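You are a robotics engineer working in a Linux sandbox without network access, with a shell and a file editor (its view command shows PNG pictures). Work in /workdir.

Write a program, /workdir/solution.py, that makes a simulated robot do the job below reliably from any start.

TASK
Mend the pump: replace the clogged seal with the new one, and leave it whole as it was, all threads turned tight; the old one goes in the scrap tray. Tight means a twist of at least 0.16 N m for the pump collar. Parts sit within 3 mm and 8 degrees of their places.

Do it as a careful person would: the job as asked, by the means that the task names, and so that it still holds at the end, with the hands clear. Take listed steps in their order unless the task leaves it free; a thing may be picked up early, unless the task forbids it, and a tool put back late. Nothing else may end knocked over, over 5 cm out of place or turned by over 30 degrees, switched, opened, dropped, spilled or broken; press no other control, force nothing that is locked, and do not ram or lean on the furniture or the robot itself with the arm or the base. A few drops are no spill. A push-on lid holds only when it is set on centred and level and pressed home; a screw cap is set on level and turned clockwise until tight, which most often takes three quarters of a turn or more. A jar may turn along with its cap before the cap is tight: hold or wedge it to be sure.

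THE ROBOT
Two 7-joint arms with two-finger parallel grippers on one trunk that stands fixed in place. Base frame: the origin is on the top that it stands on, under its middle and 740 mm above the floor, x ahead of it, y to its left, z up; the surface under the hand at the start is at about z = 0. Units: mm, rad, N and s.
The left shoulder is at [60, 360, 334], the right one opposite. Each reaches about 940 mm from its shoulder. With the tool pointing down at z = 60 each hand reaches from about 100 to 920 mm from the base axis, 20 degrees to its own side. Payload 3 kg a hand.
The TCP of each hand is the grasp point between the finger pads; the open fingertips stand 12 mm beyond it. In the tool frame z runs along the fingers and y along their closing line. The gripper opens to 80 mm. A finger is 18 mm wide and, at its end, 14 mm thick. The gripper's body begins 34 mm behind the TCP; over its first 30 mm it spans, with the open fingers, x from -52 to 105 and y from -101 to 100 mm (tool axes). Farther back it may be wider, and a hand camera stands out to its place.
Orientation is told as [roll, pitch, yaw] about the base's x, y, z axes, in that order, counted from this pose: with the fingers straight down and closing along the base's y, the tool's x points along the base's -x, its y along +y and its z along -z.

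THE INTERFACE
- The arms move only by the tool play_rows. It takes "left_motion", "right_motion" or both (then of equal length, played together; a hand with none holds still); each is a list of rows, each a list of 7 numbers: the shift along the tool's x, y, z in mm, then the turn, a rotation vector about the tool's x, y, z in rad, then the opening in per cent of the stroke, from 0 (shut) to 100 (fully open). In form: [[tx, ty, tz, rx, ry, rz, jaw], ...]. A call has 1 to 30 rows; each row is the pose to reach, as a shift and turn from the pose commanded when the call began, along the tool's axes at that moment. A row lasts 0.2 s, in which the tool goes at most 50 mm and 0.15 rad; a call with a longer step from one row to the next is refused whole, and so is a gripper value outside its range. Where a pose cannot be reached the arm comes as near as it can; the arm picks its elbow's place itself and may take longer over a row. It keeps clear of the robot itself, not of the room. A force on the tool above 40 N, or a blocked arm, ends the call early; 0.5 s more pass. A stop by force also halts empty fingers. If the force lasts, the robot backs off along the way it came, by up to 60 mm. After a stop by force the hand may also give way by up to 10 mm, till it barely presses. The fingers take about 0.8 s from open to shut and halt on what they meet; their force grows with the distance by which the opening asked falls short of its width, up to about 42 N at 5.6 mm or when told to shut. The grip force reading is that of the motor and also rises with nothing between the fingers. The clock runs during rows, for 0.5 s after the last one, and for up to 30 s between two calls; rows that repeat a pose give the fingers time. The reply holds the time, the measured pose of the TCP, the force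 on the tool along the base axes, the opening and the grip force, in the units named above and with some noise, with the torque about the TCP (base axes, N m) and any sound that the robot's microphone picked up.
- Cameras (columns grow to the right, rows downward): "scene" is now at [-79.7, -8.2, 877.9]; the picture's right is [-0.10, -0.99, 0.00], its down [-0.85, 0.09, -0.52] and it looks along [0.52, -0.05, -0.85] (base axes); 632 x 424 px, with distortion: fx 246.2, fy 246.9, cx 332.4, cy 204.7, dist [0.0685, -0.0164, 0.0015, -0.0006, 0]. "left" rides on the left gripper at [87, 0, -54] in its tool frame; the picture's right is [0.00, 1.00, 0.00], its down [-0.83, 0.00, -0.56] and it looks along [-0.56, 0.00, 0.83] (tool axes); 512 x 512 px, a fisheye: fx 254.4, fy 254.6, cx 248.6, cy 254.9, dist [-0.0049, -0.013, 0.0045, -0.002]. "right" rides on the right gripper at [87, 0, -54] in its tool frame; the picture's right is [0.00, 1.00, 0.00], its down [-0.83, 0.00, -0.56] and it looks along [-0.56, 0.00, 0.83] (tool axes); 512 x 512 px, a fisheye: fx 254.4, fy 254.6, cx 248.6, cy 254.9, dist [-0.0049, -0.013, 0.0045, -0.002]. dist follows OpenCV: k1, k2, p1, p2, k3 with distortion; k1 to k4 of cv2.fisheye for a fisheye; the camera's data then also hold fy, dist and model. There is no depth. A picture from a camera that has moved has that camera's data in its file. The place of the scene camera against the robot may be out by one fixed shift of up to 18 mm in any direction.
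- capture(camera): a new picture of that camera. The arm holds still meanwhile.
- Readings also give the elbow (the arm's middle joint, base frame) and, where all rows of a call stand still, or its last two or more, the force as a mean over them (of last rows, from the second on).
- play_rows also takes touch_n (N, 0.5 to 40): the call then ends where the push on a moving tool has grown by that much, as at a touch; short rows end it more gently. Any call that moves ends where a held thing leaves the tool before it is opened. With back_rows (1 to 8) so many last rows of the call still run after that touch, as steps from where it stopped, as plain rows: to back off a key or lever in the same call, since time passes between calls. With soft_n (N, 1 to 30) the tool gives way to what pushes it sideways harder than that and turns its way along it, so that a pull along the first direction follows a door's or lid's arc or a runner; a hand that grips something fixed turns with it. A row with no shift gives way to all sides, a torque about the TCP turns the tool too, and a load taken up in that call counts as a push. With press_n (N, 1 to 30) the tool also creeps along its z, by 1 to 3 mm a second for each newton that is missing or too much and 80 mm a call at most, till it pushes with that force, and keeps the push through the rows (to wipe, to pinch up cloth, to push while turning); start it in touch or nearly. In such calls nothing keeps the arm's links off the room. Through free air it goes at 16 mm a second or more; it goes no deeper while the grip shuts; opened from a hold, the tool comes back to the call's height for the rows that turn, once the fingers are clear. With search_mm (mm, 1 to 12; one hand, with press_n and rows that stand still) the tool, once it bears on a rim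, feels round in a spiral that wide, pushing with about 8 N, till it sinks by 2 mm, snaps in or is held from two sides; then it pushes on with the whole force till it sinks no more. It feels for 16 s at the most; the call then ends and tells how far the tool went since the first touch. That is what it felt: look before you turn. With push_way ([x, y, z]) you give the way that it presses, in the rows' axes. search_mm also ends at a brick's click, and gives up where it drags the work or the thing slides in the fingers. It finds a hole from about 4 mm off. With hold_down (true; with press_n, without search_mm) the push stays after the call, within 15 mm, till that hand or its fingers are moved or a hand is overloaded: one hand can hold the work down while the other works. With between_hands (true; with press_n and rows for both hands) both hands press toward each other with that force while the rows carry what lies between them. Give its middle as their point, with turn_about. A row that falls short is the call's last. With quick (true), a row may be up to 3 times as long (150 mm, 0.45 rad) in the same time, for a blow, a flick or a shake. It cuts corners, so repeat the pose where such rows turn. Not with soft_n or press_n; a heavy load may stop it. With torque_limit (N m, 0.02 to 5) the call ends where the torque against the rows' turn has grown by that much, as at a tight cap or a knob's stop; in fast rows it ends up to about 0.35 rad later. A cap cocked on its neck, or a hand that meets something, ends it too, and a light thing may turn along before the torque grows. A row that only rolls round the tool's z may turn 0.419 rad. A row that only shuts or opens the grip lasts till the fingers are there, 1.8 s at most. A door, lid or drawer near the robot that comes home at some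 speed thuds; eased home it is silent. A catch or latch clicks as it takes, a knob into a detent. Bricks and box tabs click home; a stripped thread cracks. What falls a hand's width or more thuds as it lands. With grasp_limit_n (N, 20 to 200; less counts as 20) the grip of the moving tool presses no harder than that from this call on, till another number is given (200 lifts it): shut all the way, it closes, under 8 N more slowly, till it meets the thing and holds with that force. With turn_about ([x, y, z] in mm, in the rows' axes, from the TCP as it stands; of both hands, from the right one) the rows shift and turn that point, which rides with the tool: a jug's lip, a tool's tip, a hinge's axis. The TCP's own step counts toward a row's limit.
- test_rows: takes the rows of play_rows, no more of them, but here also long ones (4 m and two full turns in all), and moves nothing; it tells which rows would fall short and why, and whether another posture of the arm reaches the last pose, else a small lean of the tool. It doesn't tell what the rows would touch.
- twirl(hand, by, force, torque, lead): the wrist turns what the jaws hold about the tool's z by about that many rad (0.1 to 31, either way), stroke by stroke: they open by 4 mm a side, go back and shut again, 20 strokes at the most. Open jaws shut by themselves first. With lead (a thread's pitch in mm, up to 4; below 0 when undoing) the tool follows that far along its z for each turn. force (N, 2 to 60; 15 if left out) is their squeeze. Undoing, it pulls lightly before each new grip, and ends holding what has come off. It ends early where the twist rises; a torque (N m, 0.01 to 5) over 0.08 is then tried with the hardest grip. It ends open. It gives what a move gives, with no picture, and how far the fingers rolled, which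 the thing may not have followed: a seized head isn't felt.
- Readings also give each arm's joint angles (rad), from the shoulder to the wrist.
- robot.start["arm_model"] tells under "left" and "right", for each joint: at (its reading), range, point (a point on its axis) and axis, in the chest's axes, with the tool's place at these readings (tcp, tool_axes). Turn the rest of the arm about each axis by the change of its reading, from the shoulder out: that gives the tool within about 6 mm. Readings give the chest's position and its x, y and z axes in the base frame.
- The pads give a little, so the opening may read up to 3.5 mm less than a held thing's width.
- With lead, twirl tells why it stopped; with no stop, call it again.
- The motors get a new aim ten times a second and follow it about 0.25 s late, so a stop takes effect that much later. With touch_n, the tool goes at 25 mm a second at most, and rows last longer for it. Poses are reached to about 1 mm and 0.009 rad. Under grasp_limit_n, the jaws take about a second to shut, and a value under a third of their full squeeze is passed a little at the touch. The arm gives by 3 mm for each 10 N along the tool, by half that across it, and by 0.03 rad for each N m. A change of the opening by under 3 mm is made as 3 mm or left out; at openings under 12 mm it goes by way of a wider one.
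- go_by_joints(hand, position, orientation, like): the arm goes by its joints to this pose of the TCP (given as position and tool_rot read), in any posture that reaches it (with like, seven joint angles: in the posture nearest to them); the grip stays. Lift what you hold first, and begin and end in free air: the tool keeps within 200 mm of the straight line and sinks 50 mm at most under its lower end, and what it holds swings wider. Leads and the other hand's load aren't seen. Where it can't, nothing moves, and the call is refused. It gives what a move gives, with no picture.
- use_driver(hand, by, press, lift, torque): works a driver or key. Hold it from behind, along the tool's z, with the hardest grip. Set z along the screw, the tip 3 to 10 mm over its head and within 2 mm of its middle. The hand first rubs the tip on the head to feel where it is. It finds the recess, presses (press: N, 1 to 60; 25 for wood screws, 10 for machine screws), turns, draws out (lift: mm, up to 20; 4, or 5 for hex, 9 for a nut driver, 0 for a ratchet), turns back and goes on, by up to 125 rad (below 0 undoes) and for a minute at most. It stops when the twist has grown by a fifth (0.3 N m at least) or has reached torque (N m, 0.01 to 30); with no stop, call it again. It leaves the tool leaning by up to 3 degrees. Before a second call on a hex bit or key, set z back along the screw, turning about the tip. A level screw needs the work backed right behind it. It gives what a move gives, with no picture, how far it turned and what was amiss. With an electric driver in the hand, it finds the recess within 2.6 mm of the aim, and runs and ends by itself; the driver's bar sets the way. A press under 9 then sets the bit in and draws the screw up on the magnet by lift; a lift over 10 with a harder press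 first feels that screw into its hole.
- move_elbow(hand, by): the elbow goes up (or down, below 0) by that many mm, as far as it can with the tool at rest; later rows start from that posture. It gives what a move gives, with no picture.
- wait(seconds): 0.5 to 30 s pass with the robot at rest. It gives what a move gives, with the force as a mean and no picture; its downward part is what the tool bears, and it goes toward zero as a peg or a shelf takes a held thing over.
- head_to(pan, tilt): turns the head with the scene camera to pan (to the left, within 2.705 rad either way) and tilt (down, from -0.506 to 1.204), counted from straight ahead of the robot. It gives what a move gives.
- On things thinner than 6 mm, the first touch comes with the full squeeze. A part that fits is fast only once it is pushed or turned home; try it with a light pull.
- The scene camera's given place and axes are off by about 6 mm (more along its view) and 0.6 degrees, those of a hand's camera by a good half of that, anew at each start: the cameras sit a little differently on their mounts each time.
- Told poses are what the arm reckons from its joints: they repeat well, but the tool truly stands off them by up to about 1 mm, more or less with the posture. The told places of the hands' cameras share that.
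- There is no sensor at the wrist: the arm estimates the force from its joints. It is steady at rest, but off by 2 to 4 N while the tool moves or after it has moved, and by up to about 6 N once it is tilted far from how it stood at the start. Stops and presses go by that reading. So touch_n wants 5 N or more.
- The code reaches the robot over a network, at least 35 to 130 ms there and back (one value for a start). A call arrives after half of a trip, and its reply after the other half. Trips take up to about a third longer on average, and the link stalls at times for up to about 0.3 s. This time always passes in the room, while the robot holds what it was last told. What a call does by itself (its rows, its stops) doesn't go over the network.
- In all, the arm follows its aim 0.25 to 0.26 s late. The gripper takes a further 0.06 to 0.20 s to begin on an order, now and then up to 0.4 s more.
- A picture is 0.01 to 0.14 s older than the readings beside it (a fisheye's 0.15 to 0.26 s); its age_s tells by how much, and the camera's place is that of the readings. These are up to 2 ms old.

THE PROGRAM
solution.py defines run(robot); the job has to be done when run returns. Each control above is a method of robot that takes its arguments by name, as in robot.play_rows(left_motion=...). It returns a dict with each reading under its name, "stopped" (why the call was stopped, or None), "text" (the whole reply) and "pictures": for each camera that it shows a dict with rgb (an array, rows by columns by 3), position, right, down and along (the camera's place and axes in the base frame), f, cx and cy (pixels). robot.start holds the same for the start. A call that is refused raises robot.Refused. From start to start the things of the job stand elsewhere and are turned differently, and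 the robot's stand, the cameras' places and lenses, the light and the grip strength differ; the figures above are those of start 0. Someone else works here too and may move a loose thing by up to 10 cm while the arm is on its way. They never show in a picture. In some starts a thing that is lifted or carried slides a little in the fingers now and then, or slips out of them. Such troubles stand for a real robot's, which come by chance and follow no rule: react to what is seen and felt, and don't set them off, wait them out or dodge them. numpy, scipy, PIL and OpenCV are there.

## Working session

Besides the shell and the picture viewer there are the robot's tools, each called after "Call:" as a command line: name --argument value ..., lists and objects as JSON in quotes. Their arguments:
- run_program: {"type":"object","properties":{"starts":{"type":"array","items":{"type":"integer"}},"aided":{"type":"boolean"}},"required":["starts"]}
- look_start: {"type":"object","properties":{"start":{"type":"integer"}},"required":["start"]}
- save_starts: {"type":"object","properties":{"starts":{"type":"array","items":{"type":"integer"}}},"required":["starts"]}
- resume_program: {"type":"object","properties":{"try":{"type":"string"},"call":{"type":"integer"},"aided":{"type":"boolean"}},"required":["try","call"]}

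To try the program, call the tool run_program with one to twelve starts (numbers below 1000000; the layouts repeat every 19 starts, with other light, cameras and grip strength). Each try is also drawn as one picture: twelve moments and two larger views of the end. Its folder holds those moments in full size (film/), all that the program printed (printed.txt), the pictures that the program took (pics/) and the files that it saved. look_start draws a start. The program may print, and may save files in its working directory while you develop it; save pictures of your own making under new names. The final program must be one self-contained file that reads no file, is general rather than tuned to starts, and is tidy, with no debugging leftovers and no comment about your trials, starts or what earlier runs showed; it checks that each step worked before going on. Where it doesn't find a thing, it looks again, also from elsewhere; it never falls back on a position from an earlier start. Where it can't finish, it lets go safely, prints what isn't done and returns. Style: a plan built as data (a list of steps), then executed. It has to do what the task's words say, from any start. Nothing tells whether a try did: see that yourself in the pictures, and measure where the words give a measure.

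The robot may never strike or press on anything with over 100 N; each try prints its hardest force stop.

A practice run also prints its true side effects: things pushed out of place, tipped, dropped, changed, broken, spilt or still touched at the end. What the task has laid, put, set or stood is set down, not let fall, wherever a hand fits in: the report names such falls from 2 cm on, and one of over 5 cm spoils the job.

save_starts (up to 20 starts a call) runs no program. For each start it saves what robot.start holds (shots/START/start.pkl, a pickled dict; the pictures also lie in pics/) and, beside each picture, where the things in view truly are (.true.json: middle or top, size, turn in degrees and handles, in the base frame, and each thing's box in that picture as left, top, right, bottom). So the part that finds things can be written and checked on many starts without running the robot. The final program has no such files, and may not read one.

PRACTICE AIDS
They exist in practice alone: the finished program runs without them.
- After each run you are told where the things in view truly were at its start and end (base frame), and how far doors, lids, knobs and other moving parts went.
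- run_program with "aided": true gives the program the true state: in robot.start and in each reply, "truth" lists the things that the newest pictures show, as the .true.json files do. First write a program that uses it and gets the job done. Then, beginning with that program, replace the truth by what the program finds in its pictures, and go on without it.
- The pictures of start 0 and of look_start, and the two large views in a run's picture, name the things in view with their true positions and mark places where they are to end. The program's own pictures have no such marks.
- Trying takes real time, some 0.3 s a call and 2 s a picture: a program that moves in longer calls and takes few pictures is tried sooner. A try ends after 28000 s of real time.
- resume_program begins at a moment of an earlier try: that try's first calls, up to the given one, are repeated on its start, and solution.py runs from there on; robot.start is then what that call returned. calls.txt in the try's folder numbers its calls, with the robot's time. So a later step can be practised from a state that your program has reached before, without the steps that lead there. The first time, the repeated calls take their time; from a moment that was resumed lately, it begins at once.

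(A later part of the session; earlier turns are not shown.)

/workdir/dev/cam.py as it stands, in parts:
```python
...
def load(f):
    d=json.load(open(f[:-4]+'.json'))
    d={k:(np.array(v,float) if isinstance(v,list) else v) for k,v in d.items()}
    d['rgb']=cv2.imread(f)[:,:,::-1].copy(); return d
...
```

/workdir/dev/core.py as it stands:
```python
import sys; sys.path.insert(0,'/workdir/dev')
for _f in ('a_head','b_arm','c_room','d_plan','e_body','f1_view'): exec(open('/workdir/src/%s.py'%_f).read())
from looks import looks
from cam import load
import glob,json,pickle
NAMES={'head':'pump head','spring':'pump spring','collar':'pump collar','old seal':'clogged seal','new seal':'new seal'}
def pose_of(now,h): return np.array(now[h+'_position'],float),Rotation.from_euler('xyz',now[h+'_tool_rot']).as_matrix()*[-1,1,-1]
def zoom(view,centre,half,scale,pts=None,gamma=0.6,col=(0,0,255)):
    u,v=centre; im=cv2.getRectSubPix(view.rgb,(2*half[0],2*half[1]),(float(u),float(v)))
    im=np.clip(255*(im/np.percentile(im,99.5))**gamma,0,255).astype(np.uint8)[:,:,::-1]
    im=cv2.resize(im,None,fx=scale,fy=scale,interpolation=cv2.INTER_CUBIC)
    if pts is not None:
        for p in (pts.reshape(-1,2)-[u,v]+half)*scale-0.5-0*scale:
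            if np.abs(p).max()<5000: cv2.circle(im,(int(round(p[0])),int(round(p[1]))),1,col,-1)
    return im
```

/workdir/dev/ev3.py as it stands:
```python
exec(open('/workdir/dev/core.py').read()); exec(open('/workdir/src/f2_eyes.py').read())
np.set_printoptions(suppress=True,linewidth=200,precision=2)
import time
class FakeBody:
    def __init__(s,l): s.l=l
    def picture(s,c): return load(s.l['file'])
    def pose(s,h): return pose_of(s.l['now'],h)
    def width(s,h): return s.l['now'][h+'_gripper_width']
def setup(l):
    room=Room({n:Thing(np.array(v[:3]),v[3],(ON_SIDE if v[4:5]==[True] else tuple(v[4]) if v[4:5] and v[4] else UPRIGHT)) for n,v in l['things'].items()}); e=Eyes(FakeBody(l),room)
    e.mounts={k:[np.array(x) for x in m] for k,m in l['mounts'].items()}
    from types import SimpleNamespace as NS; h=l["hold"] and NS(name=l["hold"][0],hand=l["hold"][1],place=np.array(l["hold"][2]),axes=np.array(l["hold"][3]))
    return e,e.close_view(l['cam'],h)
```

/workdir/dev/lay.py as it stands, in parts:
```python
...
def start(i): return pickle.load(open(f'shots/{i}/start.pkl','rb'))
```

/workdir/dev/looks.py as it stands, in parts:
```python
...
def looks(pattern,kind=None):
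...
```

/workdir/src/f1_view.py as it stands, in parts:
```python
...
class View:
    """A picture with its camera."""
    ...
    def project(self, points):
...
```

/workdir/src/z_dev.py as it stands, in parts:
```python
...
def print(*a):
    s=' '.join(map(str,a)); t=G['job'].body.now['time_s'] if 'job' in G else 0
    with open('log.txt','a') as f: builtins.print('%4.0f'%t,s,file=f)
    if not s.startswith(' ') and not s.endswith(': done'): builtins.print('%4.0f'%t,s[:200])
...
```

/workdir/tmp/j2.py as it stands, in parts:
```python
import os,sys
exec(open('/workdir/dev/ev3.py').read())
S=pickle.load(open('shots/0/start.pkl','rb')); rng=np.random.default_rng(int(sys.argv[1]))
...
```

Call:
run_program --starts '[344,345,346,347,348,349,350,351,352,353,354,355]' --aided true

```text
start 344: the program ran to its end; ended at 1520 s after 1018 calls; force stops 0; side effects: none; picture: runs/035_start344/film.png
truly, at the start (base frame, mm): new seal middle [245.0, -29.0, 8.0], turned -154.0 degrees; pump collar middle [170.0, 100.0, 100.0], turned -90.0 degrees; pump head middle [152.0, 100.0, 154.0], turned -90.0 degrees; scrap tray top [205.0, -137.0, 4.0], turned 97.0 degrees; pump leaflet middle [434.0, 31.0, 133.0], turned -85.0 degrees; scrap tray middle [205.0, -137.0, 13.0], turned 97.0 degrees
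truly, at the end (base frame, mm): pump plunger middle [169.0, 100.0, 105.0], turned -90.0 degrees; new seal middle [169.0, 100.0, 109.0], turned -135.0 degrees; pump spring middle [214.0, 129.0, 81.0], turned -90.0 degrees; pump collar middle [170.0, 100.0, 100.0], turned -51.0 degrees; pump head middle [225.0, 238.0, 11.0], turned 1.0 degrees; clogged seal middle [205.0, -140.0, 12.0], turned 54.0 degrees; scrap tray top [205.0, -137.0, 4.0], turned 97.0 degrees
 128 TOSSED spring [211.1 125.3  72. ]
 620 put the spring back: no hand gets at the spring
 739 put the spring back: no hand gets at the spring
 978 put the spring back: no hand gets at the spring
1154 put the spring back: the spring is nowhere to be seen
1394 put the spring back: the spring is not where it was
1512 put the spring back: the spring is not where it was
1520 Not done: put the spring back; press the head on; check the spout; take the hands clear

start 345: the program ran to its end; ended at 446 s after 270 calls; force stops 0; side effects: mend seal old was dropped, not set down; picture: runs/035_start345/film.png
truly, at the start (base frame, mm): new seal middle [162.0, -59.0, 8.0], turned -179.0 degrees; pump collar middle [170.0, 150.0, 100.0], turned -90.0 degrees; pump head middle [152.0, 150.0, 154.0], turned -90.0 degrees; scrap tray top [166.0, -143.0, 4.0], turned -180.0 degrees; pump leaflet middle [359.0, 87.0, 133.0], turned -93.0 degrees
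truly, at the end (base frame, mm): pump barrel middle [170.0, 149.0, 64.0], turned -90.0 degrees; pump plunger middle [169.0, 149.0, 105.0], turned -90.0 degrees; new seal middle [162.0, -59.0, 8.0], turned -179.0 degrees; pump spring middle [450.0, -269.0, 11.0], turned 84.0 degrees; pump collar middle [134.0, 15.0, 20.0], turned -50.0 degrees; pump head middle [343.0, -270.0, 11.0], turned -92.0 degrees; clogged seal middle [224.0, 59.0, 8.0], turned -103.0 degrees; scrap tray top [166.0, -143.0, 4.0], turned -180.0 degrees
 304 TOSSED old seal [196.7 120.3  72. ]
 325 put the clogged seal in the scrap tray: no hand gets at the old seal
 347 put the clogged seal in the scrap tray: no hand gets at the old seal
 368 put the clogged seal in the scrap tray: no hand gets at the old seal
 391 put the clogged seal in the scrap tray: no hand gets at the old seal
 414 put the clogged seal in the scrap tray: no hand gets at the old seal
 434 put the clogged seal in the scrap tray: no hand gets at the old seal
 446 Not done: put the clogged seal in the scrap tray; fit the new seal; set the collar on; turn the collar tight; put the spring back; press the head on; check the spout; take the hands clear

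start 346: the program ran to its end; ended at 1270 s after 793 calls; force stops 0; side effects: none; picture: runs/035_start346/film.png
truly, at the start (base frame, mm): new seal middle [119.0, 24.0, 8.0], turned 4.0 degrees; pump collar middle [70.0, 150.0, 100.0], turned -90.0 degrees; pump head middle [52.0, 150.0, 154.0], turned -90.0 degrees; scrap tray top [100.0, -170.0, 4.0], turned -90.0 degrees; pump leaflet middle [281.0, 241.0, 133.0], turned -92.0 degrees; green paint jug middle [70.0, 150.0, 46.0], turned -90.0 degrees
truly, at the end (base frame, mm): pump barrel middle [70.0, 149.0, 64.0], turned -89.0 degrees; pump plunger middle [70.0, 149.0, 105.0], turned -90.0 degrees; new seal middle [119.0, 24.0, 8.0], turned 4.0 degrees; pump spring middle [105.0, 274.0, 9.0], turned 109.0 degrees; pump collar middle [375.0, -90.0, 20.0], turned -86.0 degrees; pump head middle [252.0, -137.0, 11.0], turned -9.0 degrees; clogged seal middle [102.0, -169.0, 12.0], turned 24.0 degrees; scrap tray top [100.0, -170.0, 4.0], turned -90.0 degrees; pump leaflet middle [281.0, 241.0, 133.0], turned -92.0 degrees
 170 TOSSED spring [ 93.1 175.5  72. ]
 465 fit the new seal: no hand gets at the new seal
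 522 fit the new seal: the new seal is not where it was
 589 fit the new seal: the new seal is not where it was
 898 fit the new seal: the new seal is nowhere to be seen
 956 fit the new seal: the new seal has been moved
1259 fit the new seal: the new seal is not where it was
1270 Not done: fit the new seal; set the collar on; turn the collar tight; put the spring back; press the head on; check the spout; take the hands clear

start 347: the program ran to its end; ended at 689 s after 434 calls; force stops 0; side effects: none; picture: runs/035_start347/film.png
truly, at the start (base frame, mm): pump plunger middle [170.0, 150.0, 105.0], turned -90.0 degrees; new seal middle [179.0, -12.0, 8.0], turned 19.0 degrees; pump spring middle [170.0, 150.0, 131.0], turned -90.0 degrees; pump collar middle [170.0, 150.0, 100.0], turned -90.0 degrees; pump head middle [152.0, 150.0, 154.0], turned -90.0 degrees; scrap tray top [138.0, -142.0, 4.0], turned -21.0 degrees; pump leaflet middle [447.0, 143.0, 133.0], turned -107.0 degrees
truly, at the end (base frame, mm): pump collar middle [170.0, 150.0, 100.0], turned 141.0 degrees; pump head middle [152.0, 149.0, 154.0], turned -89.0 degrees; clogged seal middle [136.0, -143.0, 12.0], turned -175.0 degrees; scrap tray top [138.0, -142.0, 4.0], turned -21.0 degrees
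 228 TOSSED collar [200.2 198.3  72. ]
 328 set the collar on: the collar is not where it was
 637 press the head on: the head has been moved
 689 The pump is mended.

start 348: the program ran to its end; ended at 570 s after 380 calls; force stops 0; side effects: none; picture: runs/035_start348/film.png
truly, at the start (base frame, mm): new seal middle [140.0, -11.0, 8.0], turned 129.0 degrees; pump collar middle [120.0, 200.0, 100.0], turned -90.0 degrees; pump head middle [102.0, 200.0, 154.0], turned -90.0 degrees; scrap tray top [150.0, -120.0, 4.0], turned -90.0 degrees; pump leaflet middle [324.0, 182.0, 133.0], turned -94.0 degrees; green paint jug middle [120.0, 200.0, 46.0], turned -90.0 degrees
truly, at the end (base frame, mm): pump barrel middle [119.0, 200.0, 64.0], turned -90.0 degrees; pump plunger middle [119.0, 200.0, 105.0], turned -90.0 degrees; new seal middle [119.0, 200.0, 109.0], turned 133.0 degrees; pump spring middle [346.0, -149.0, 11.0], turned -115.0 degrees; pump collar middle [67.0, 22.0, 22.0], turned -163.0 degrees; pump head middle [273.0, -270.0, 11.0], turned -40.0 degrees; clogged seal middle [148.0, -122.0, 12.0], turned 99.0 degrees; scrap tray top [150.0, -120.0, 4.0], turned -90.0 degrees
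 302 TOSSED collar [140.2 156.7  72. ]
 443 set the collar on: no hand gets at the collar
 468 set the collar on: no hand gets at the collar
 491 set the collar on: no hand gets at the collar
 513 set the collar on: no hand gets at the collar
 537 set the collar on: no hand gets at the collar
 560 set the collar on: no hand gets at the collar
 570 Not done: set the collar on; turn the collar tight; put the spring back; press the head on; check the spout; take the hands clear

start 349: the program ran to its end; ended at 859 s after 517 calls; force stops 3, the hardest at 50 N; side effects: none; picture: runs/035_start349/film.png
truly, at the start (base frame, mm): new seal middle [179.0, -22.0, 8.0], turned 64.0 degrees; pump collar middle [120.0, 100.0, 100.0], turned -90.0 degrees; pump head middle [102.0, 100.0, 154.0], turned -90.0 degrees; scrap tray top [85.0, -124.0, 4.0], turned 78.0 degrees; pump leaflet middle [332.0, 55.0, 133.0], turned -93.0 degrees
truly, at the end (base frame, mm): pump barrel middle [119.0, 100.0, 64.0], turned -89.0 degrees; pump plunger middle [119.0, 100.0, 105.0], turned -89.0 degrees; new seal middle [119.0, 99.0, 109.0], turned 53.0 degrees; pump spring middle [329.0, -316.0, 11.0], turned 54.0 degrees; pump collar middle [302.0, 391.0, 23.0], turned 120.0 degrees; pump head middle [434.0, -292.0, 11.0], turned 120.0 degrees; clogged seal middle [85.0, -124.0, 12.0], turned -81.0 degrees; scrap tray top [85.0, -124.0, 4.0], turned 78.0 degrees
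 274 TOSSED collar [119.9  75.8  72. ]
 507 set the collar on: the fingers closed to 25 mm on the collar
 635 set the collar on: the collar is not where it was
 641 set the collar on: the left arm was stopped on its way: stopped (left hand): the force on the tool passed its limit at 40 N (the readings are from after the stop); the commanded pose is now the measur
 642 set the collar on: the left arm was stopped on its way: stopped (left hand): the force on the tool passed its limit at 50 N (the readings are from after the stop); the commanded pose is now the measur
 644 set the collar on: the left arm was stopped on its way: stopped (left hand): the force on the tool passed its limit at 40 N (the readings are from after the stop); the commanded pose is now the measur
 850 set the collar on: the collar is not where it was
 859 Not done: set the collar on; turn the collar tight; put the spring back; press the head on; check the spout; take the hands clear

start 350: the program crashed; ended at 886 s after 441 calls; force stops 0; side effects: mend head on the floor; picture: runs/035_start350/film.png
truly, at the start (base frame, mm): new seal middle [236.0, -75.0, 8.0], turned 51.0 degrees; pump collar middle [170.0, 50.0, 100.0], turned -90.0 degrees; pump head middle [152.0, 50.0, 154.0], turned -90.0 degrees; scrap tray top [200.0, -270.0, 4.0], turned -90.0 degrees; pump leaflet middle [480.0, -49.0, 133.0], turned -89.0 degrees; scrap tray middle [200.0, -270.0, 13.0], turned -90.0 degrees; green paint jug middle [170.0, 50.0, 46.0], turned -90.0 degrees
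truly, at the end (base frame, mm): pump plunger middle [170.0, 50.0, 105.0], turned -90.0 degrees; new seal middle [236.0, -75.0, 8.0], turned 51.0 degrees; pump spring middle [171.0, 49.0, 131.0], turned -91.0 degrees; pump collar middle [170.0, 50.0, 100.0], turned -90.0 degrees; scrap tray top [200.0, -270.0, 4.0], turned -90.0 degrees; green paint jug middle [170.0, 50.0, 46.0], turned -90.0 degrees; scrap tray middle [200.0, -270.0, 13.0], turned -90.0 degrees; pump leaflet middle [480.0, -49.0, 133.0], turned -89.0 degrees
          ~~~^^^^^^^^^^^^^^^^
  File "solution.py", line 1463, in see
    found = self.eyes.tray(view) if name == "tray" else self.eyes.part(view, name, name in self.lost)
                                                        ~~~~~~~~~~~~~~^^^^^^^^^^^^^^^^^^^^^^^^^^^^^^^
  File "solution.py", line 1398, in part
    found, score = max((found, score), self.candidate(view, name, stray[0], 20, lies) if lost else stray, key=itemgetter(1))
                                       ~~~~~~~~~~~~~~^^^^^^^^^^^^^^^^^^^^^^^^^^^^^^^^
  File "solution.py", line 1908, in <lambda>
    old=getattr(cls,name); setattr(cls,name,lambda self,*a,**k:f(old,self,*a,**k))
                                                               ~^^^^^^^^^^^^^^^^^
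  File "solution.py", line 1939, in _
    def _(old,self,*a): r=old(self,*a); G['sc'].append(float(r[1])); return r
                          ~~~^^^^^^^^^
  File "solution.py", line 1403, in candidate
    found, score = sight_spring(view, near, reach) if name == "spring" else recognise(view, name, near, reach, lies)
                                                                            ~~~~~~~~~^^^^^^^^^^^^^^^^^^^^^^^^^^^^^^^
  File "solution.py", line 1230, in recognise
    sights = [sight(view, name, replace(thing, lie=lie), reach) for lie in lies]
              ~~~~~^^^^^^^^^^^^^^^^^^^^^^^^^^^^^^^^^^^^^^^^^^^^
  File "solution.py", line 1221, in sight
    found = max((replace(found, yaw=yaw) for yaw in about(found.yaw, 0.08 if thing.on_side else sweep, 1.5 * DEG)),
                key=lambda trial: view.match(part_outline(view, part, trial, body=False)))
  File "solution.py", line 1222, in <lambda>
    key=lambda trial: view.match(part_outline(view, part, trial, body=False)))
                      ~~~~~~~~~~^^^^^^^^^^^^^^^^^^^^^^^^^^^^^^^^^^^^^^^^^^^^^
  File "solution.py", line 1014, in match
    return along(self.edges, pixels, normals).sum() / max(sample(self.shown, pixels).sum(), len(lines) / 2, 1)
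           ~~~~~^^^^^^^^^^^^^^^^^^^^^^^^^^^^^
  File "solution.py", line 1053, in along
    vectors, (x, y) = sample(layer, pixels), np.moveaxis(normals, -1, 0)
                      ~~~~~~^^^^^^^^^^^^^^^
  File "solution.py", line 1048, in sample
    return cv2.remap(layer, np.float32(pixels), None, cv2.INTER_LINEAR)
           ~~~~~~~~~^^^^^^^^^^^^^^^^^^^^^^^^^^^^^^^^^^^^^^^^^^^^^^^^^^^
cv2.error: OpenCV(4.12.0) /io/opencv/modules/imgproc/src/imgwarp.cpp:1703: error: (-215:Assertion failed) !_map1.empty() in function 'remap'

start 351: the program ran to its end; ended at 617 s after 367 calls; force stops 0; side effects: none; picture: runs/035_start351/film.png
truly, at the start (base frame, mm): new seal middle [5.0, 99.0, 8.0], turned -95.0 degrees; pump collar middle [120.0, 100.0, 100.0], turned -90.0 degrees; pump head middle [102.0, 100.0, 154.0], turned -90.0 degrees; scrap tray top [197.0, -54.0, 4.0], turned -76.0 degrees; pump leaflet middle [388.0, 140.0, 133.0], turned -84.0 degrees; scrap tray middle [197.0, -54.0, 13.0], turned -76.0 degrees; green paint jug middle [120.0, 100.0, 46.0], turned -90.0 degrees
truly, at the end (base frame, mm): pump plunger middle [120.0, 100.0, 105.0], turned -90.0 degrees; pump spring middle [262.0, 206.0, 9.0], turned 111.0 degrees; pump collar middle [120.0, 100.0, 100.0], turned -115.0 degrees; pump head middle [369.0, -179.0, 11.0], turned -160.0 degrees; clogged seal middle [200.0, -57.0, 12.0], turned -103.0 degrees; scrap tray top [197.0, -54.0, 4.0], turned -76.0 degrees
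 156 TOSSED spring [145.  109.1  72. ]
 483 put the spring back: no hand gets at the spring
 506 put the spring back: no hand gets at the spring
 530 put the spring back: no hand gets at the spring
 555 put the spring back: no hand gets at the spring
 580 put the spring back: no hand gets at the spring
 606 put the spring back: no hand gets at the spring
 617 Not done: put the spring back; press the head on; check the spout; take the hands clear

start 352: the program ran to its end; ended at 720 s after 443 calls; force stops 0; side effects: none; picture: runs/035_start352/film.png
truly, at the start (base frame, mm): new seal middle [69.0, -179.0, 8.0], turned -144.0 degrees; pump collar middle [170.0, -50.0, 100.0], turned -90.0 degrees; pump head middle [152.0, -50.0, 154.0], turned -90.0 degrees; scrap tray top [233.0, -218.0, 4.0], turned 75.0 degrees; pump leaflet middle [451.0, -108.0, 133.0], turned -104.0 degrees; scrap tray middle [233.0, -218.0, 13.0], turned 75.0 degrees; green paint jug middle [170.0, -50.0, 46.0], turned -90.0 degrees
truly, at the end (base frame, mm): pump spring middle [170.0, -50.0, 131.0], turned -75.0 degrees; pump collar middle [170.0, -50.0, 100.0], turned -2.0 degrees; pump head middle [152.0, -50.0, 154.0], turned -89.0 degrees; clogged seal middle [231.0, -219.0, 12.0], turned -166.0 degrees; scrap tray top [233.0, -218.0, 4.0], turned 75.0 degrees
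 295 TOSSED old seal [140.2 -56.2  72. ]
 383 fit the new seal: the new seal slipped out of the fingers
 720 The pump is mended.

start 353: the program ran to its end; ended at 622 s after 373 calls; force stops 0; side effects: none; picture: runs/035_start353/film.png
truly, at the start (base frame, mm): new seal middle [211.0, 0.0, 8.0], turned 14.0 degrees; pump collar middle [120.0, 100.0, 100.0], turned -90.0 degrees; pump head middle [102.0, 100.0, 154.0], turned -90.0 degrees; scrap tray top [181.0, -115.0, 4.0], turned -170.0 degrees; pump leaflet middle [434.0, 90.0, 133.0], turned -89.0 degrees
truly, at the end (base frame, mm): pump barrel middle [120.0, 100.0, 64.0], turned -92.0 degrees; new seal middle [120.0, 100.0, 109.0], turned 28.0 degrees; pump spring middle [119.0, 101.0, 131.0], turned -45.0 degrees; pump collar middle [120.0, 100.0, 100.0], turned -58.0 degrees; pump head middle [102.0, 99.0, 155.0], turned -89.0 degrees; clogged seal middle [183.0, -118.0, 12.0], turned 131.0 degrees; scrap tray top [181.0, -115.0, 4.0], turned -170.0 degrees
 222 TOSSED collar [107.5 108.2  72. ]
 576 press the head on: the head has been moved
 622 The pump is mended.

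start 354: the program ran to its end; ended at 1315 s after 970 calls; force stops 0; side effects: none; picture: runs/035_start354/film.png
truly, at the start (base frame, mm): new seal middle [63.0, -135.0, 8.0], turned 4.0 degrees; pump collar middle [170.0, 50.0, 100.0], turned -90.0 degrees; pump head middle [152.0, 50.0, 154.0], turned -90.0 degrees; scrap tray top [233.0, -177.0, 4.0], turned -98.0 degrees; pump leaflet middle [384.0, 153.0, 133.0], turned -101.0 degrees; scrap tray middle [233.0, -177.0, 13.0], turned -98.0 degrees
truly, at the end (base frame, mm): pump plunger middle [170.0, 49.0, 105.0], turned -90.0 degrees; new seal middle [63.0, -135.0, 8.0], turned 4.0 degrees; pump spring middle [93.0, 278.0, 9.0], turned 134.0 degrees; pump collar middle [170.0, 50.0, 100.0], turned -90.0 degrees; pump head middle [380.0, -180.0, 11.0], turned -149.0 degrees; scrap tray top [233.0, -177.0, 4.0], turned -98.0 degrees
 132 TOSSED spring [209.8  56.7  72. ]
 320 set the spring aside: the spring is nowhere to be seen
 515 set the spring aside: the spring is nowhere to be seen
 718 set the spring aside: the spring is nowhere to be seen
 906 set the spring aside: the spring is nowhere to be seen
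1102 set the spring aside: the spring is nowhere to be seen
1306 set the spring aside: the spring is nowhere to be seen
1314 Not done: set the spring aside; unscrew the collar; set the collar aside; put the clogged seal in the scrap tray; fit the new seal; set the collar on; turn the collar tight; put the spring back; press

start 355: the program ran to its end; ended at 619 s after 366 calls; force stops 0; side effects: none; picture: runs/035_start355/film.png
truly, at the start (base frame, mm): new seal middle [277.0, -65.0, 8.0], turned -136.0 degrees; pump collar middle [170.0, 150.0, 100.0], turned -90.0 degrees; pump head middle [152.0, 150.0, 154.0], turned -90.0 degrees; scrap tray top [163.0, -146.0, 4.0], turned -22.0 degrees; pump leaflet middle [388.0, 237.0, 133.0], turned -92.0 degrees
truly, at the end (base frame, mm): pump plunger middle [170.0, 150.0, 105.0], turned -91.0 degrees; new seal middle [170.0, 150.0, 109.0], turned -116.0 degrees; pump spring middle [241.0, 229.0, 9.0], turned -107.0 degrees; pump collar middle [170.0, 150.0, 100.0], turned -89.0 degrees; pump head middle [414.0, -90.0, 11.0], turned 150.0 degrees; clogged seal middle [163.0, -146.0, 12.0], turned 76.0 degrees; scrap tray top [163.0, -146.0, 4.0], turned -22.0 degrees; pump leaflet middle [389.0, 237.0, 133.0], turned -92.0 degrees
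 156 TOSSED spring [196.3 166.8  72. ]
 468 put the spring back: no hand gets at the spring
 494 put the spring back: no hand gets at the spring
 523 put the spring back: no hand gets at the spring
 551 put the spring back: no hand gets at the spring
 579 put the spring back: no hand gets at the spring
 607 put the spring back: no hand gets at the spring
 618 Not done: put the spring back; press the head on; check the spout; take the hands clear
```

```bash
cd /workdir; v(){ echo == $1; cut -c1-190 runs/035_start$1/log.txt | grep -v "glance.*[0-9]$" | grep -v "spin \|lower \| tug" | awk -v a=$2 -v b=$3 '($1>=a && $1<=b)'; }; v 344 125 200; v 346 168 260; v 346 440 530;  v 354 130 260; v 349 274 320; v 349 440 660
```

```text
== 344
 125    | play_rows heard: thud
 128 TOSSED spring [211.1 125.3  72. ]
 128 toss spring: done
 135    changes [208.5 217.1   0. ] [ 87.2 106.    0. ] true [214. 129.  70.] 0
 137   station right [208.5 217.1 120. ] [-45.   0.   0.]
 147    see #14 right spring False [208.5 217.1   0. ] shift [0. 0. 0.] err [ -5.5  88.1 -70. ]  [0.0, 0.0, 0.0, 0.0] 
 147   station right [ 87.2 106.  120. ] [-30.  15.   0.]
 152    see #15 right spring False [ 87.2 106.    0. ] shift [0. 0. 0.] err [-126.8  -23.   -70. ]  [0.0, 0.0, 0.0, 0.0] 
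 152   station right [211.1 125.3 192. ] [-90.   0.   0.]
 157    see #16 right spring False [211.1 125.3  72. ] shift [0. 0. 0.] err [-2.9 -3.7  2. ]  [0.0, 0.0, 0.0, 0.0] 
 164    changes [209.6 216.1   0. ] [ 86.4 106.2   0. ] true [214. 129.  70.] 0
 166   station right [209.6 216.1 120. ] [15.  0.  0.]
 177    see #19 right spring False [209.6 216.1   0. ] shift [0. 0. 0.] err [ -4.4  87.1 -70. ]  [0.0, 0.0, 0.0, 0.0] 
 177   station right [ 86.4 106.2 120. ] [180. -15.   0.]
 186    see #20 right spring False [ 86.4 106.2   0. ] shift [0. 0. 0.] err [-127.6  -22.8  -70. ]  [0.0, 0.0, 0.0, 0.0] 
 186   station right [211.1 125.3 192. ] [30.  0.  0.]
 196    see #21 right spring False [211.1 125.3  72. ] shift [0. 0. 0.] err [-2.9 -3.7  2. ]  [0.0, 0.0, 0.0, 0.0] 
== 346
 168    | play_rows right hand out of reach, approached as far as the arm can: row 5 (row 5: the arm would meet the other arm; short by 3.0 mm and 0.0 rad)
 168    | play_rows heard: thud
 170 TOSSED spring [ 93.1 175.5  72. ]
 170 toss spring: done
 185    changes [105.4 271.    0. ] [ 230.3 -144.4    0. ] [-11.9 138.3   0. ] true [105. 274.  -2.] 90
 186   station right [105.4 201.  120. ] [-90.   0.   0.]
 196    see #14 right spring False [105.4 271.    0. ] shift [0. 0. 0.] err [ 0.4 -3.   2. ] TILT 90  [0.0, 0.0, 0.0, 0.0] 
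 208   station left [ 230.3 -144.4  120. ] [15.  0.  0.]
 218    see #15 left spring False [ 230.3 -144.4    0. ] shift [0. 0. 0.] err [ 125.3 -418.4    2. ] TILT 90  [0.0, 0.0, 0.0, 0.0] 
 218   station left [-11.9 138.3 120. ] [-135.  -15.    0.]
 230    see #16 left spring True [110.3 266.1   0. ] shift [122.3 127.8   0. ] err [ 5.3 -7.9  2. ] TILT 90 LIE (90, 0) yaw -50  [0.0, 0.47, 0.47, 0.0] 
 243   station right [110.3 196.1 120. ] [-105.    0.    0.]
 258    see #17 right spring False [110.3 266.1   0. ] shift [0. 0. 0.] err [ 5.3 -7.9  2. ] TILT 90 LIE (90, 0) yaw -50  [0.0, 0.0, 0.0, 0.0] 
 258   station right [ 93.1 175.5 192. ] [-60.   0.   0.]
== 346
 443    width 24.6
 447   station right [ 100.6 -170.1   23.7] [65. -0.  0.]
 458    see #29 right tray True [ 102.5 -169.3    0. ] shift [1.8 0.5 0. ] err [2.5 0.7 0. ]  [0.77] held err [ 0.3 -0.   0.1]
 465 put the clogged seal in the scrap tray: done
 465 fit the new seal: no hand gets at the new seal
 476    changes [ 230.3 -142.4    0. ] [ 345.9 -115.1    0. ] [ 93.6 261.5   0. ] true [119.  24.   0.] 0
 477   station left [ 230.3 -142.4  120. ] [165.   0.   0.]
 489    see #32 left new seal True [ 346.7 -166.7    0. ] shift [116.5 -24.2   0. ] err [ 227.7 -190.7    0. ] LIE (50, 0) yaw -13  [0.0, 0.46, 0.28, 0.25] 
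 500   station right [ 346.7 -166.7  120. ] [165.   0.   0.]
 506    see #33 right new seal True [ 460.5 -256.4    0. ] shift [113.7 -89.7   0. ] err [ 341.5 -280.4    0. ] LIE (50, 0) yaw 155  [0.0, 0.49, 0.27, 0.0] 
 512   station right [ 452.4 -252.5   16.4] [155.  30.   0.]
 522    see #35 right new seal False [ 460.5 -256.4    0. ] shift [0. 0. 0.] err [ 341.5 -280.4    0. ] LIE (50, 0) yaw 155  [0.0, 0.02, 0.0, 0.0] 
 522 fit the new seal: the new seal is not where it was
== 354
 130    | play_rows heard: thud
 132 TOSSED spring [209.8  56.7  72. ]
 132 toss spring: done
 140    changes [ 93.3 281.9   0. ] [ 374.8 -159.4    0. ] [ 414.  -164.6    0. ] true [ 93. 278.  -3.] 90
 141   station right [ 93.3 211.9 120. ] [-105.   15.    0.]
 152    see #14 right spring False [ 93.3 281.9   0. ] shift [0. 0. 0.] err [0.3 3.9 3. ] TILT 90  [0.0, 0.0, 0.0, 0.0] 
 152   station right [ 374.8 -159.4  120. ] [-105.    0.    0.]
 163    see #15 right spring False [ 374.8 -159.4    0. ] shift [0. 0. 0.] err [ 281.8 -437.4    3. ] TILT 90  [0.0, 0.0, 0.0, 0.0] 
 163   station right [ 414.  -164.6  120. ] [-60.   0.   0.]
 167    see #16 right spring False [ 414.  -164.6    0. ] shift [0. 0. 0.] err [ 321.  -442.6    3. ] TILT 90  [0.0, 0.0, 0.0, 0.0] 
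 167   station right [209.8  56.7 192. ] [30.  0.  0.]
 174    see #17 right spring False [209.8  56.7  72. ] shift [0. 0. 0.] err [ 116.8 -221.3   75. ] TILT 90  [0.0, 0.0, 0.0, 0.0] 
 183    changes [ 93.2 282.1   0. ] [ 367.3 -159.4    0. ] [ 414.7 -166.9    0. ] true [ 93. 278.  -3.] 90
 184   station right [ 93.2 212.1 120. ] [-105.   15.    0.]
 195    see #20 right spring False [ 93.2 282.1   0. ] shift [0. 0. 0.] err [0.2 4.1 3. ] TILT 90  [0.0, 0.0, 0.0, 0.0] 
 195   station right [ 367.3 -159.4  120. ] [-75.   0.   0.]
 206    see #21 right spring False [ 367.3 -159.4    0. ] shift [0. 0. 0.] err [ 274.3 -437.4    3. ] TILT 90  [0.0, 0.0, 0.0, 0.0] 
 206   station right [ 414.7 -166.9  120. ] [-120.    0.    0.]
 209    see #22 right spring False [ 414.7 -166.9    0. ] shift [0. 0. 0.] err [ 321.7 -444.9    3. ] TILT 90  [0.0, 0.0, 0.0, 0.0] 
 209   station right [209.8  56.7 192. ] [165.   0.   0.]
 218    see #23 right spring False [209.8  56.7  72. ] shift [0. 0. 0.] err [ 116.8 -221.3   75. ] TILT 90  [0.0, 0.0, 0.0, 0.0] 
 226    changes [ 92.9 281.9   0. ] [ 371.6 -159.9    0. ] [ 409.8 -162.5    0. ] true [ 93. 278.  -3.] 90
 228   station right [ 92.9 211.9 120. ] [ 75. -30.   0.]
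 238    see #26 right spring False [ 92.9 281.9   0. ] shift [0. 0. 0.] err [-0.1  3.9  3. ] TILT 90  [0.0, 0.0, 0.0, 0.0] 
 238   station right [ 371.6 -159.9  120. ] [120. -30.   0.]
 252    see #27 right spring False [ 371.6 -159.9    0. ] shift [0. 0. 0.] err [ 278.6 -437.9    3. ] TILT 90  [0.0, 0.0, 0.0, 0.0] 
 252   station right [ 409.8 -162.5  120. ] [45.  0.  0.]
== 349
 274 TOSSED collar [119.9  75.8  72. ]
 274 toss collar: done
 283    changes [135.3 -31.9   0. ] [ 393.4 -309.5    0. ] [26.2 91.9  0. ] true [135. -30.   0.] 180
 284   station left [135.3 -31.9 120. ] [75.  0.  0.]
 294    see #18 left collar True [134.2 -28.9   0. ] shift [-1.1  3.   0. ] err [-0.8  1.1  0. ] TILT 180 LIE (180, 90) yaw 0  [0.62] 
 294 set the collar aside: done
 300   station left [120.2 100.2 121. ] [101. -30.   0.]
 304    see #20 left old seal True [119.9 100.1   0. ] shift [-0.3 -0.1  0. ] err [-0.1  0.1  0. ] yaw 30.7 [0.62] 
 312    width 24.7
 316   station left [  80.1 -126.1   24.1] [110. -30.  -0.]
== 349
 441    see #35 left collar True [419.7 390.6   0. ] shift [0.8 0.6 0. ] err [-0.3 -0.4  0. ] TILT 180 LIE (180, 90) yaw 0  [0.43] 
 447    width 44.5
 451   station left [269.8 390.1  27.9] [-170.  -51.    0.]
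 467    changes [282.5 396.3   0. ] [314.  399.5   0. ] [  67.5 -126.9    4. ] true [277. 386.   0.] 90
 468   station left [282.5 396.3 120. ] [-30. -15.   0.]
 477    see #39 left collar True [276.7 385.9   0. ] shift [ -5.7 -10.3   0. ] err [-0.3 -0.1  0. ] TILT 90 LIE (90, 0) yaw -170  [0.83] 
 494   station left [276.7 385.9  22. ] [100.   0.   0.]
 500    see #41 left collar True [276.3 385.4   0. ] shift [-0.5 -0.5  0. ] err [-0.7 -0.6  0. ] TILT 90 LIE (90, 0) yaw -170  [0.86] 
 507 set the collar on: the fingers closed to 25 mm on the collar
 518    changes [290.5 397.9   0. ] [318.  385.5   0. ] [  65.6 -127.7    4. ] true [285. 388.   0.] 90
 519   station left [290.5 397.9 120. ] [-165.  -30.    0.]
 524    see #44 left collar True [283.8 387.2   0. ] shift [ -6.8 -10.7   0. ] err [-1.2 -0.8  0. ] TILT 90 LIE (90, 0) yaw 10  [0.73] 
 526   station left [287.2 387.8  22. ] [10. 30.  0.]
 534    see #46 left collar True [284.1 387.7   0. ] shift [0.3 0.5 0. ] err [-0.9 -0.3  0. ] TILT 90 LIE (90, 0) yaw 10  [0.71] 
 541    width 43.4
 544   station left [284.  390.   26.1] [-160.  -51.   -0.]
 563    changes [293.4 403.6   0. ] [270.1 377.1   0. ] [  67.  -127.1    4. ] true [283. 389.   0.] 180
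 564   station left [293.4 403.6 120. ] [-45. -15.   0.]
 574    see #50 left collar True [282.6 388.7   0. ] shift [-10.8 -14.9   0. ] err [-0.4 -0.3  0. ] TILT 180 LIE (180, 90) yaw 0  [0.68] 
 578   station left [286.1 388.7  20. ] [-0. 30.  0.]
 586    see #52 left collar True [281.8 388.9   0. ] shift [-0.8  0.2  0. ] err [-1.2 -0.1  0. ] TILT 180 LIE (180, 90) yaw 0  [0.59] 
 592    width 44.4
 595   station left [299.7 389.9  28.4] [-160.  -51.   -0.]
 615    changes [307.6 409.2   0. ] [332.8 431.8   0. ] [  67.1 -127.     4. ] true [303. 400.   0.] 90
 616   station left [307.6 409.2 120. ] [-150.  -30.    0.]
 621    see #56 left collar True [302.6 399.5   0. ] shift [-5.  -9.6  0. ] err [-0.4 -0.5  0. ] TILT 90 LIE (90, 0) yaw 111  [0.62] 
 626   station left [301.4 402.8  22. ] [111.  30.  -0.]
 635    see #58 left collar False [302.6 399.5   0. ] shift [0. 0. 0.] err [-0.4 -0.5  0. ] TILT 90 LIE (90, 0) yaw 111  [0.28] 
 635 set the collar on: the collar is not where it was
 641    | go_by_joints stopped (left hand): the force on the tool passed its limit at 40 N (the readings are from after the stop); the commanded pose is now the measured one
 641 set the collar on: the left arm was stopped on its way: stopped (left hand): the force on the tool passed its limit at 40 N (the readings are from after the stop); the commanded pose is
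 642    | go_by_joints stopped (left hand): the force on the tool passed its limit at 50 N (the readings are from after the stop); the commanded pose is now the measured one
 642 set the collar on: the left arm was stopped on its way: stopped (left hand): the force on the tool passed its limit at 50 N (the readings are from after the stop); the commanded pose is
 644    | go_by_joints stopped (left hand): the force on the tool passed its limit at 40 N (the readings are from after the stop); the commanded pose is now the measured one
 644 set the collar on: the left arm was stopped on its way: stopped (left hand): the force on the tool passed its limit at 40 N (the readings are from after the stop); the commanded pose is
 650    changes [308.4 411.    0. ] [340.2 418.    0. ] [  66.8 -127.4    4. ] true [303. 400.   0.] 90
 652   station left [308.4 411.  120. ] [-165.  -30.    0.]
 656    see #61 left collar True [302.1 399.6   0. ] shift [ -6.3 -11.4   0. ] err [-0.9 -0.4  0. ] TILT 90 LIE (90, 0) yaw 20  [0.73] 
 659   station left [305.4 400.9  22. ] [20. 30.  0.]
```

```bash
cd /workdir; ls runs/035_start349/film; awk '$0 ~ /63[0-9]\.|64[0-9]\./' runs/035_start349/calls.txt | cut -c1-220 | tail -22; grep -n "head has been moved" -B4 runs/035_start347/log.txt runs/035_start353/log.txt | cut -c1-220
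```

```text
00_0s.png
01_89s.png
02_166s.png
03_347s.png
04_451s.png
05_563s.png
06_624s.png
07_706s.png
08_744s.png
09_789s.png
10_831s.png
11_859s.png
366 631.1 s go_by_joints
367 632.8 s go_by_joints
368 634.1 s go_by_joints
369 635.2 s wait
370 635.3 s capture
371 637.0 s go_by_joints
372 638.2 s go_by_joints
373 639.6 s go_by_joints
374 640.9 s go_by_joints
375 642.2 s go_by_joints
376 643.5 s go_by_joints
377 645.4 s go_by_joints
378 647.3 s go_by_joints
379 649.1 s go_by_joints
runs/035_start347/log.txt-140- 630 put the spring back: done
runs/035_start347/log.txt-141- 632    glance leaflet 0.25 tray 0.95
runs/035_start347/log.txt-142- 633   station right [255.3 315.8  18.5] [-40.   0.   0.]
runs/035_start347/log.txt-143- 637    see #58 right head True [261.8 227.1   0. ] shift [  6.5 -88.8   0. ] err [-0.7 -1.2  0. ] yaw -0.3 yaw -61.3 [0.03, 0.71, 0.24, 0.2] 
runs/035_start347/log.txt:144: 637 press the head on: the head has been moved
--
runs/035_start353/log.txt-117- 569 put the spring back: done
runs/035_start353/log.txt-118- 571    glance leaflet 0.59 tray 0.00
runs/035_start353/log.txt-119- 572   station right [239.6 270.5  18.5] [-29.   0.   0.]
runs/035_start353/log.txt-120- 576    see #45 right head True [255.5 207.3   0. ] shift [ 15.9 -63.3   0. ] err [-0.  -0.4  0. ] yaw -0.6 yaw -72.6 [0.06, 0.7, 0.21, 0.21] 
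runs/035_start353/log.txt:121: 576 press the head on: the head has been moved
```

```bash
cd /workdir; cat > solution.py <<'E'
def run(robot):
    print(robot.start['text'])
    r=robot.capture(camera='scene'); r=robot.capture(camera='left')
E
```

```text
(no output)
```

Call:
resume_program --try "035_start349" --call 374 --aided true

```text
start 349: the program ran to its end; ended at 641 s after 2 calls; force stops 1, the hardest at 40 N; side effects: none; picture: runs/036_start349/film.png
truly, at the start (base frame, mm): new seal middle [179.0, -22.0, 8.0], turned 64.0 degrees; pump collar middle [120.0, 100.0, 100.0], turned -90.0 degrees; pump head middle [102.0, 100.0, 154.0], turned -90.0 degrees; scrap tray top [85.0, -124.0, 4.0], turned 78.0 degrees; pump leaflet middle [332.0, 55.0, 133.0], turned -93.0 degrees
truly, at the end (base frame, mm): pump barrel middle [119.0, 100.0, 64.0], turned -89.0 degrees; pump plunger middle [119.0, 100.0, 105.0], turned -89.0 degrees; new seal middle [119.0, 99.0, 109.0], turned 53.0 degrees; pump spring middle [329.0, -316.0, 11.0], turned 54.0 degrees; pump collar middle [303.0, 400.0, 23.0], turned -69.0 degrees; pump head middle [434.0, -292.0, 11.0], turned 120.0 degrees; clogged seal middle [85.0, -124.0, 12.0], turned -81.0 degrees; scrap tray top [85.0, -124.0, 4.0], turned 78.0 degrees
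time_s: 640.9
left_position: [91.5, 862.3, 230.6]
left_tool_rot: [0.861, 0.33, -0.04]
left_wrist_force: [-0.5, -1.2, -0.5]
left_wrist_torque: [0.06, -0.38, -0.29]
left_gripper_width: 56.3
left_grip_force: 0.1
left_joint angles: [-1.424, -0.061, -0.127, 2.503, -2.321, 0.279, 0.499]
left_elbow: [58.9, 423.0, 653.8]
right_position: [411.2, -500.7, 390.6]
right_tool_rot: [0.0, -0.002, -0.007]
right_wrist_force: [-0.9, -0.8, 0.3]
right_wrist_torque: [-0.1, -0.04, -0.18]
right_gripper_width: 80.0
right_grip_force: 0.1
right_joint angles: [0.572, -0.822, -0.75, 2.436, -0.532, 1.396, 0.113]
right_elbow: [-69.9, -510.0, 592.9]
chest position: [-0.1, -0.1, 334.1]
chest axes: [[1.0, -0.0001, 0.0], [0.0001, 1.0, 0.0], [0.0, 0.0, 1.0]]
head pan, tilt: [-0.002, 1.15]
stops so far: 1, the hardest at 40 N
stopped (left hand): the force on the tool passed its limit at 40 N (the readings are from after the stop); the commanded pose is now the measured one
```

```bash
cd /workdir; ls runs/036_start349/pics; python3 -c "
import cv2,glob
f=sorted(glob.glob('runs/036_start349/pics/*.png'))
a=cv2.imread([x for x in f if 'scene' in x][-1]); b=cv2.imread([x for x in f if 'left' in x][-1])
b=cv2.resize(b,(424,424)); cv2.imwrite('tmp/v.png',cv2.hconcat([a,b]))"; grep -n "def distances" -A3 src/c_room.py >/dev/null; python3 - <<'E'
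import json,glob
L=json.load(open('/workdir/runs/035_start349/looks.json'))
for k in (56,57,58): print(L[k]['now']['left_position'],L[k]['now']['left_joint angles'])
E
```

```text
424_scene.json
424_scene.png
425_left.json
425_left.png
[307.8, 408.6, 119.8] [0.024, -0.133, -0.305, 2.841, 0.11, 0.939, 0.166]
[301.2, 402.8, 66.7] [-1.304, 0.483, 0.445, 2.686, -2.403, -0.375, 0.319]
[411.0, 500.4, 391.1] [0.585, -0.834, -0.757, 2.438, -0.543, 1.4, 0.127]
```

View /workdir/tmp/v.png

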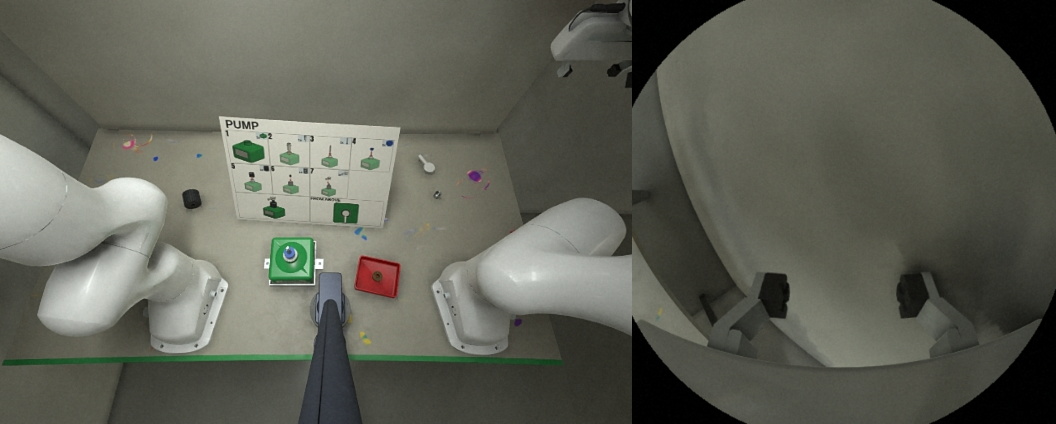

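```bash
cd /workdir; export OMP_NUM_THREADS=1; python3 - <<'E'
exec(open('dev/ev3.py').read())
from scipy.optimize import least_squares
ims=[]
for s in (349,348,352,346,344,350):
    l=[l for l in looks('035_start%d'%s) if l['cam']=='scene'][0]; v=View(load(l['file'])); jug=np.array(looks('035_start%d'%s)[6]['things']['jug'][:3])
    # top view
    x,y=np.meshgrid(np.arange(800,-300,-4),np.arange(1100,-1100,-4),indexing='ij')
    p=np.stack([x+jug[0]-150,y+jug[1],0*x],-1).astype(float)
    im=cv2.remap(v.rgb,v.project(p).astype(np.float32),None,cv2.INTER_LINEAR)[:,:,::-1]
    im=np.clip(im*1.3,0,255).astype(np.uint8).copy()
    for yy in range(-1000,1001,200): cv2.line(im,((1100-yy)//4,0),((1100-yy)//4,12),(0,0,255),1); cv2.putText(im,str(yy),((1100-yy)//4-14,24),0,.35,(0,0,255))
    cv2.putText(im,str(jug[:2].round()),(5,265),0,.5,(0,255,255)); ims.append(im)
cv2.imwrite('tmp/v.png',cv2.vconcat([cv2.hconcat(ims[i:i+2]) for i in (0,2,4)]))
E
```

```text
(no output)
```

View /workdir/tmp/v.png

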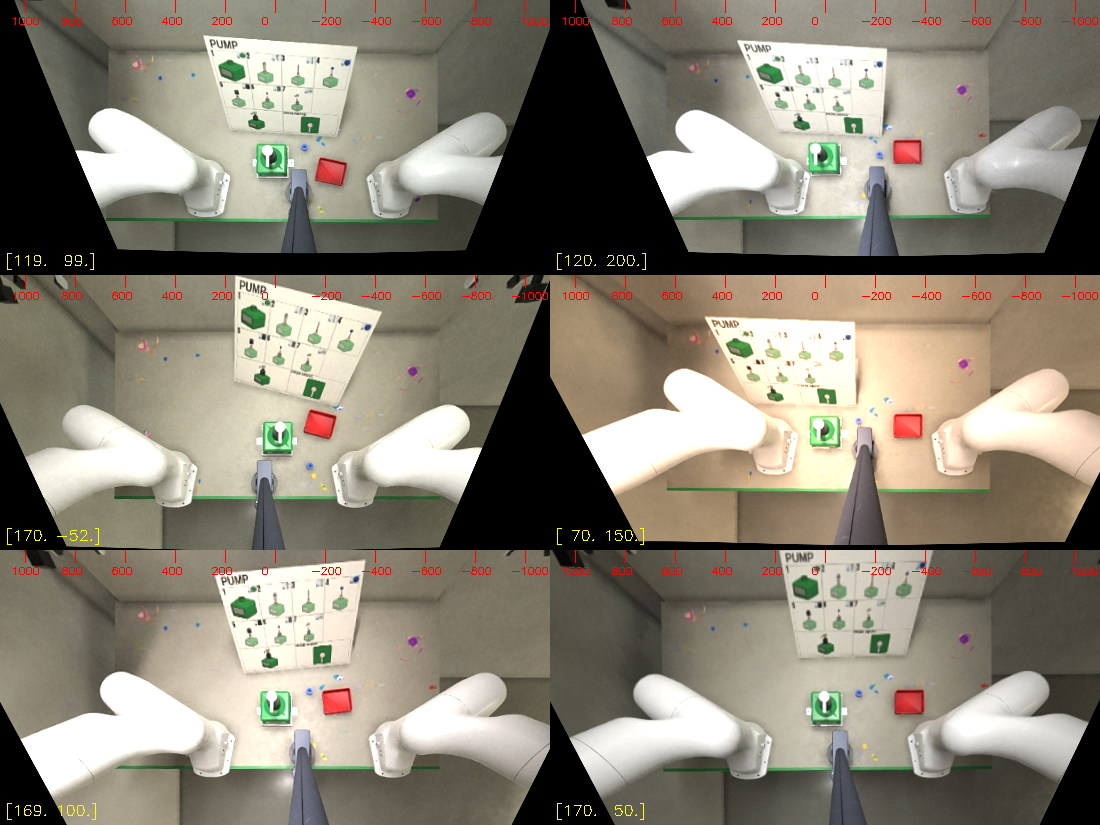

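```bash
cd /workdir; export OMP_NUM_THREADS=1; python3 - <<'E'
exec(open('dev/ev3.py').read())
L=looks('035_start349'); L2=looks('035_start348'); ims=[]
def one(l):
    e,v=setup(l); t=l['T']['pump collar']; c=np.array(t['centre'])
    im=zoom(v,v.project(c),(55,55),2.4,gamma=0.5); cv2.putText(im,'%s'%t['yaw'],(3,14),0,.45,(0,255,255)); return im
for k in (39,41,44,46,56,58,61): ims.append(one(L[k-1]))
ims+=[one(l) for l in L2 if l['cam']!='scene' and l['T'].get('pump collar',{}).get('tilt')==90][:5]
while len(ims)%4: ims.append(0*ims[0])
cv2.imwrite('tmp/v.png',cv2.vconcat([cv2.hconcat(ims[i:i+4]) for i in range(0,len(ims),4)]))
E
```

```text
(no output)
```

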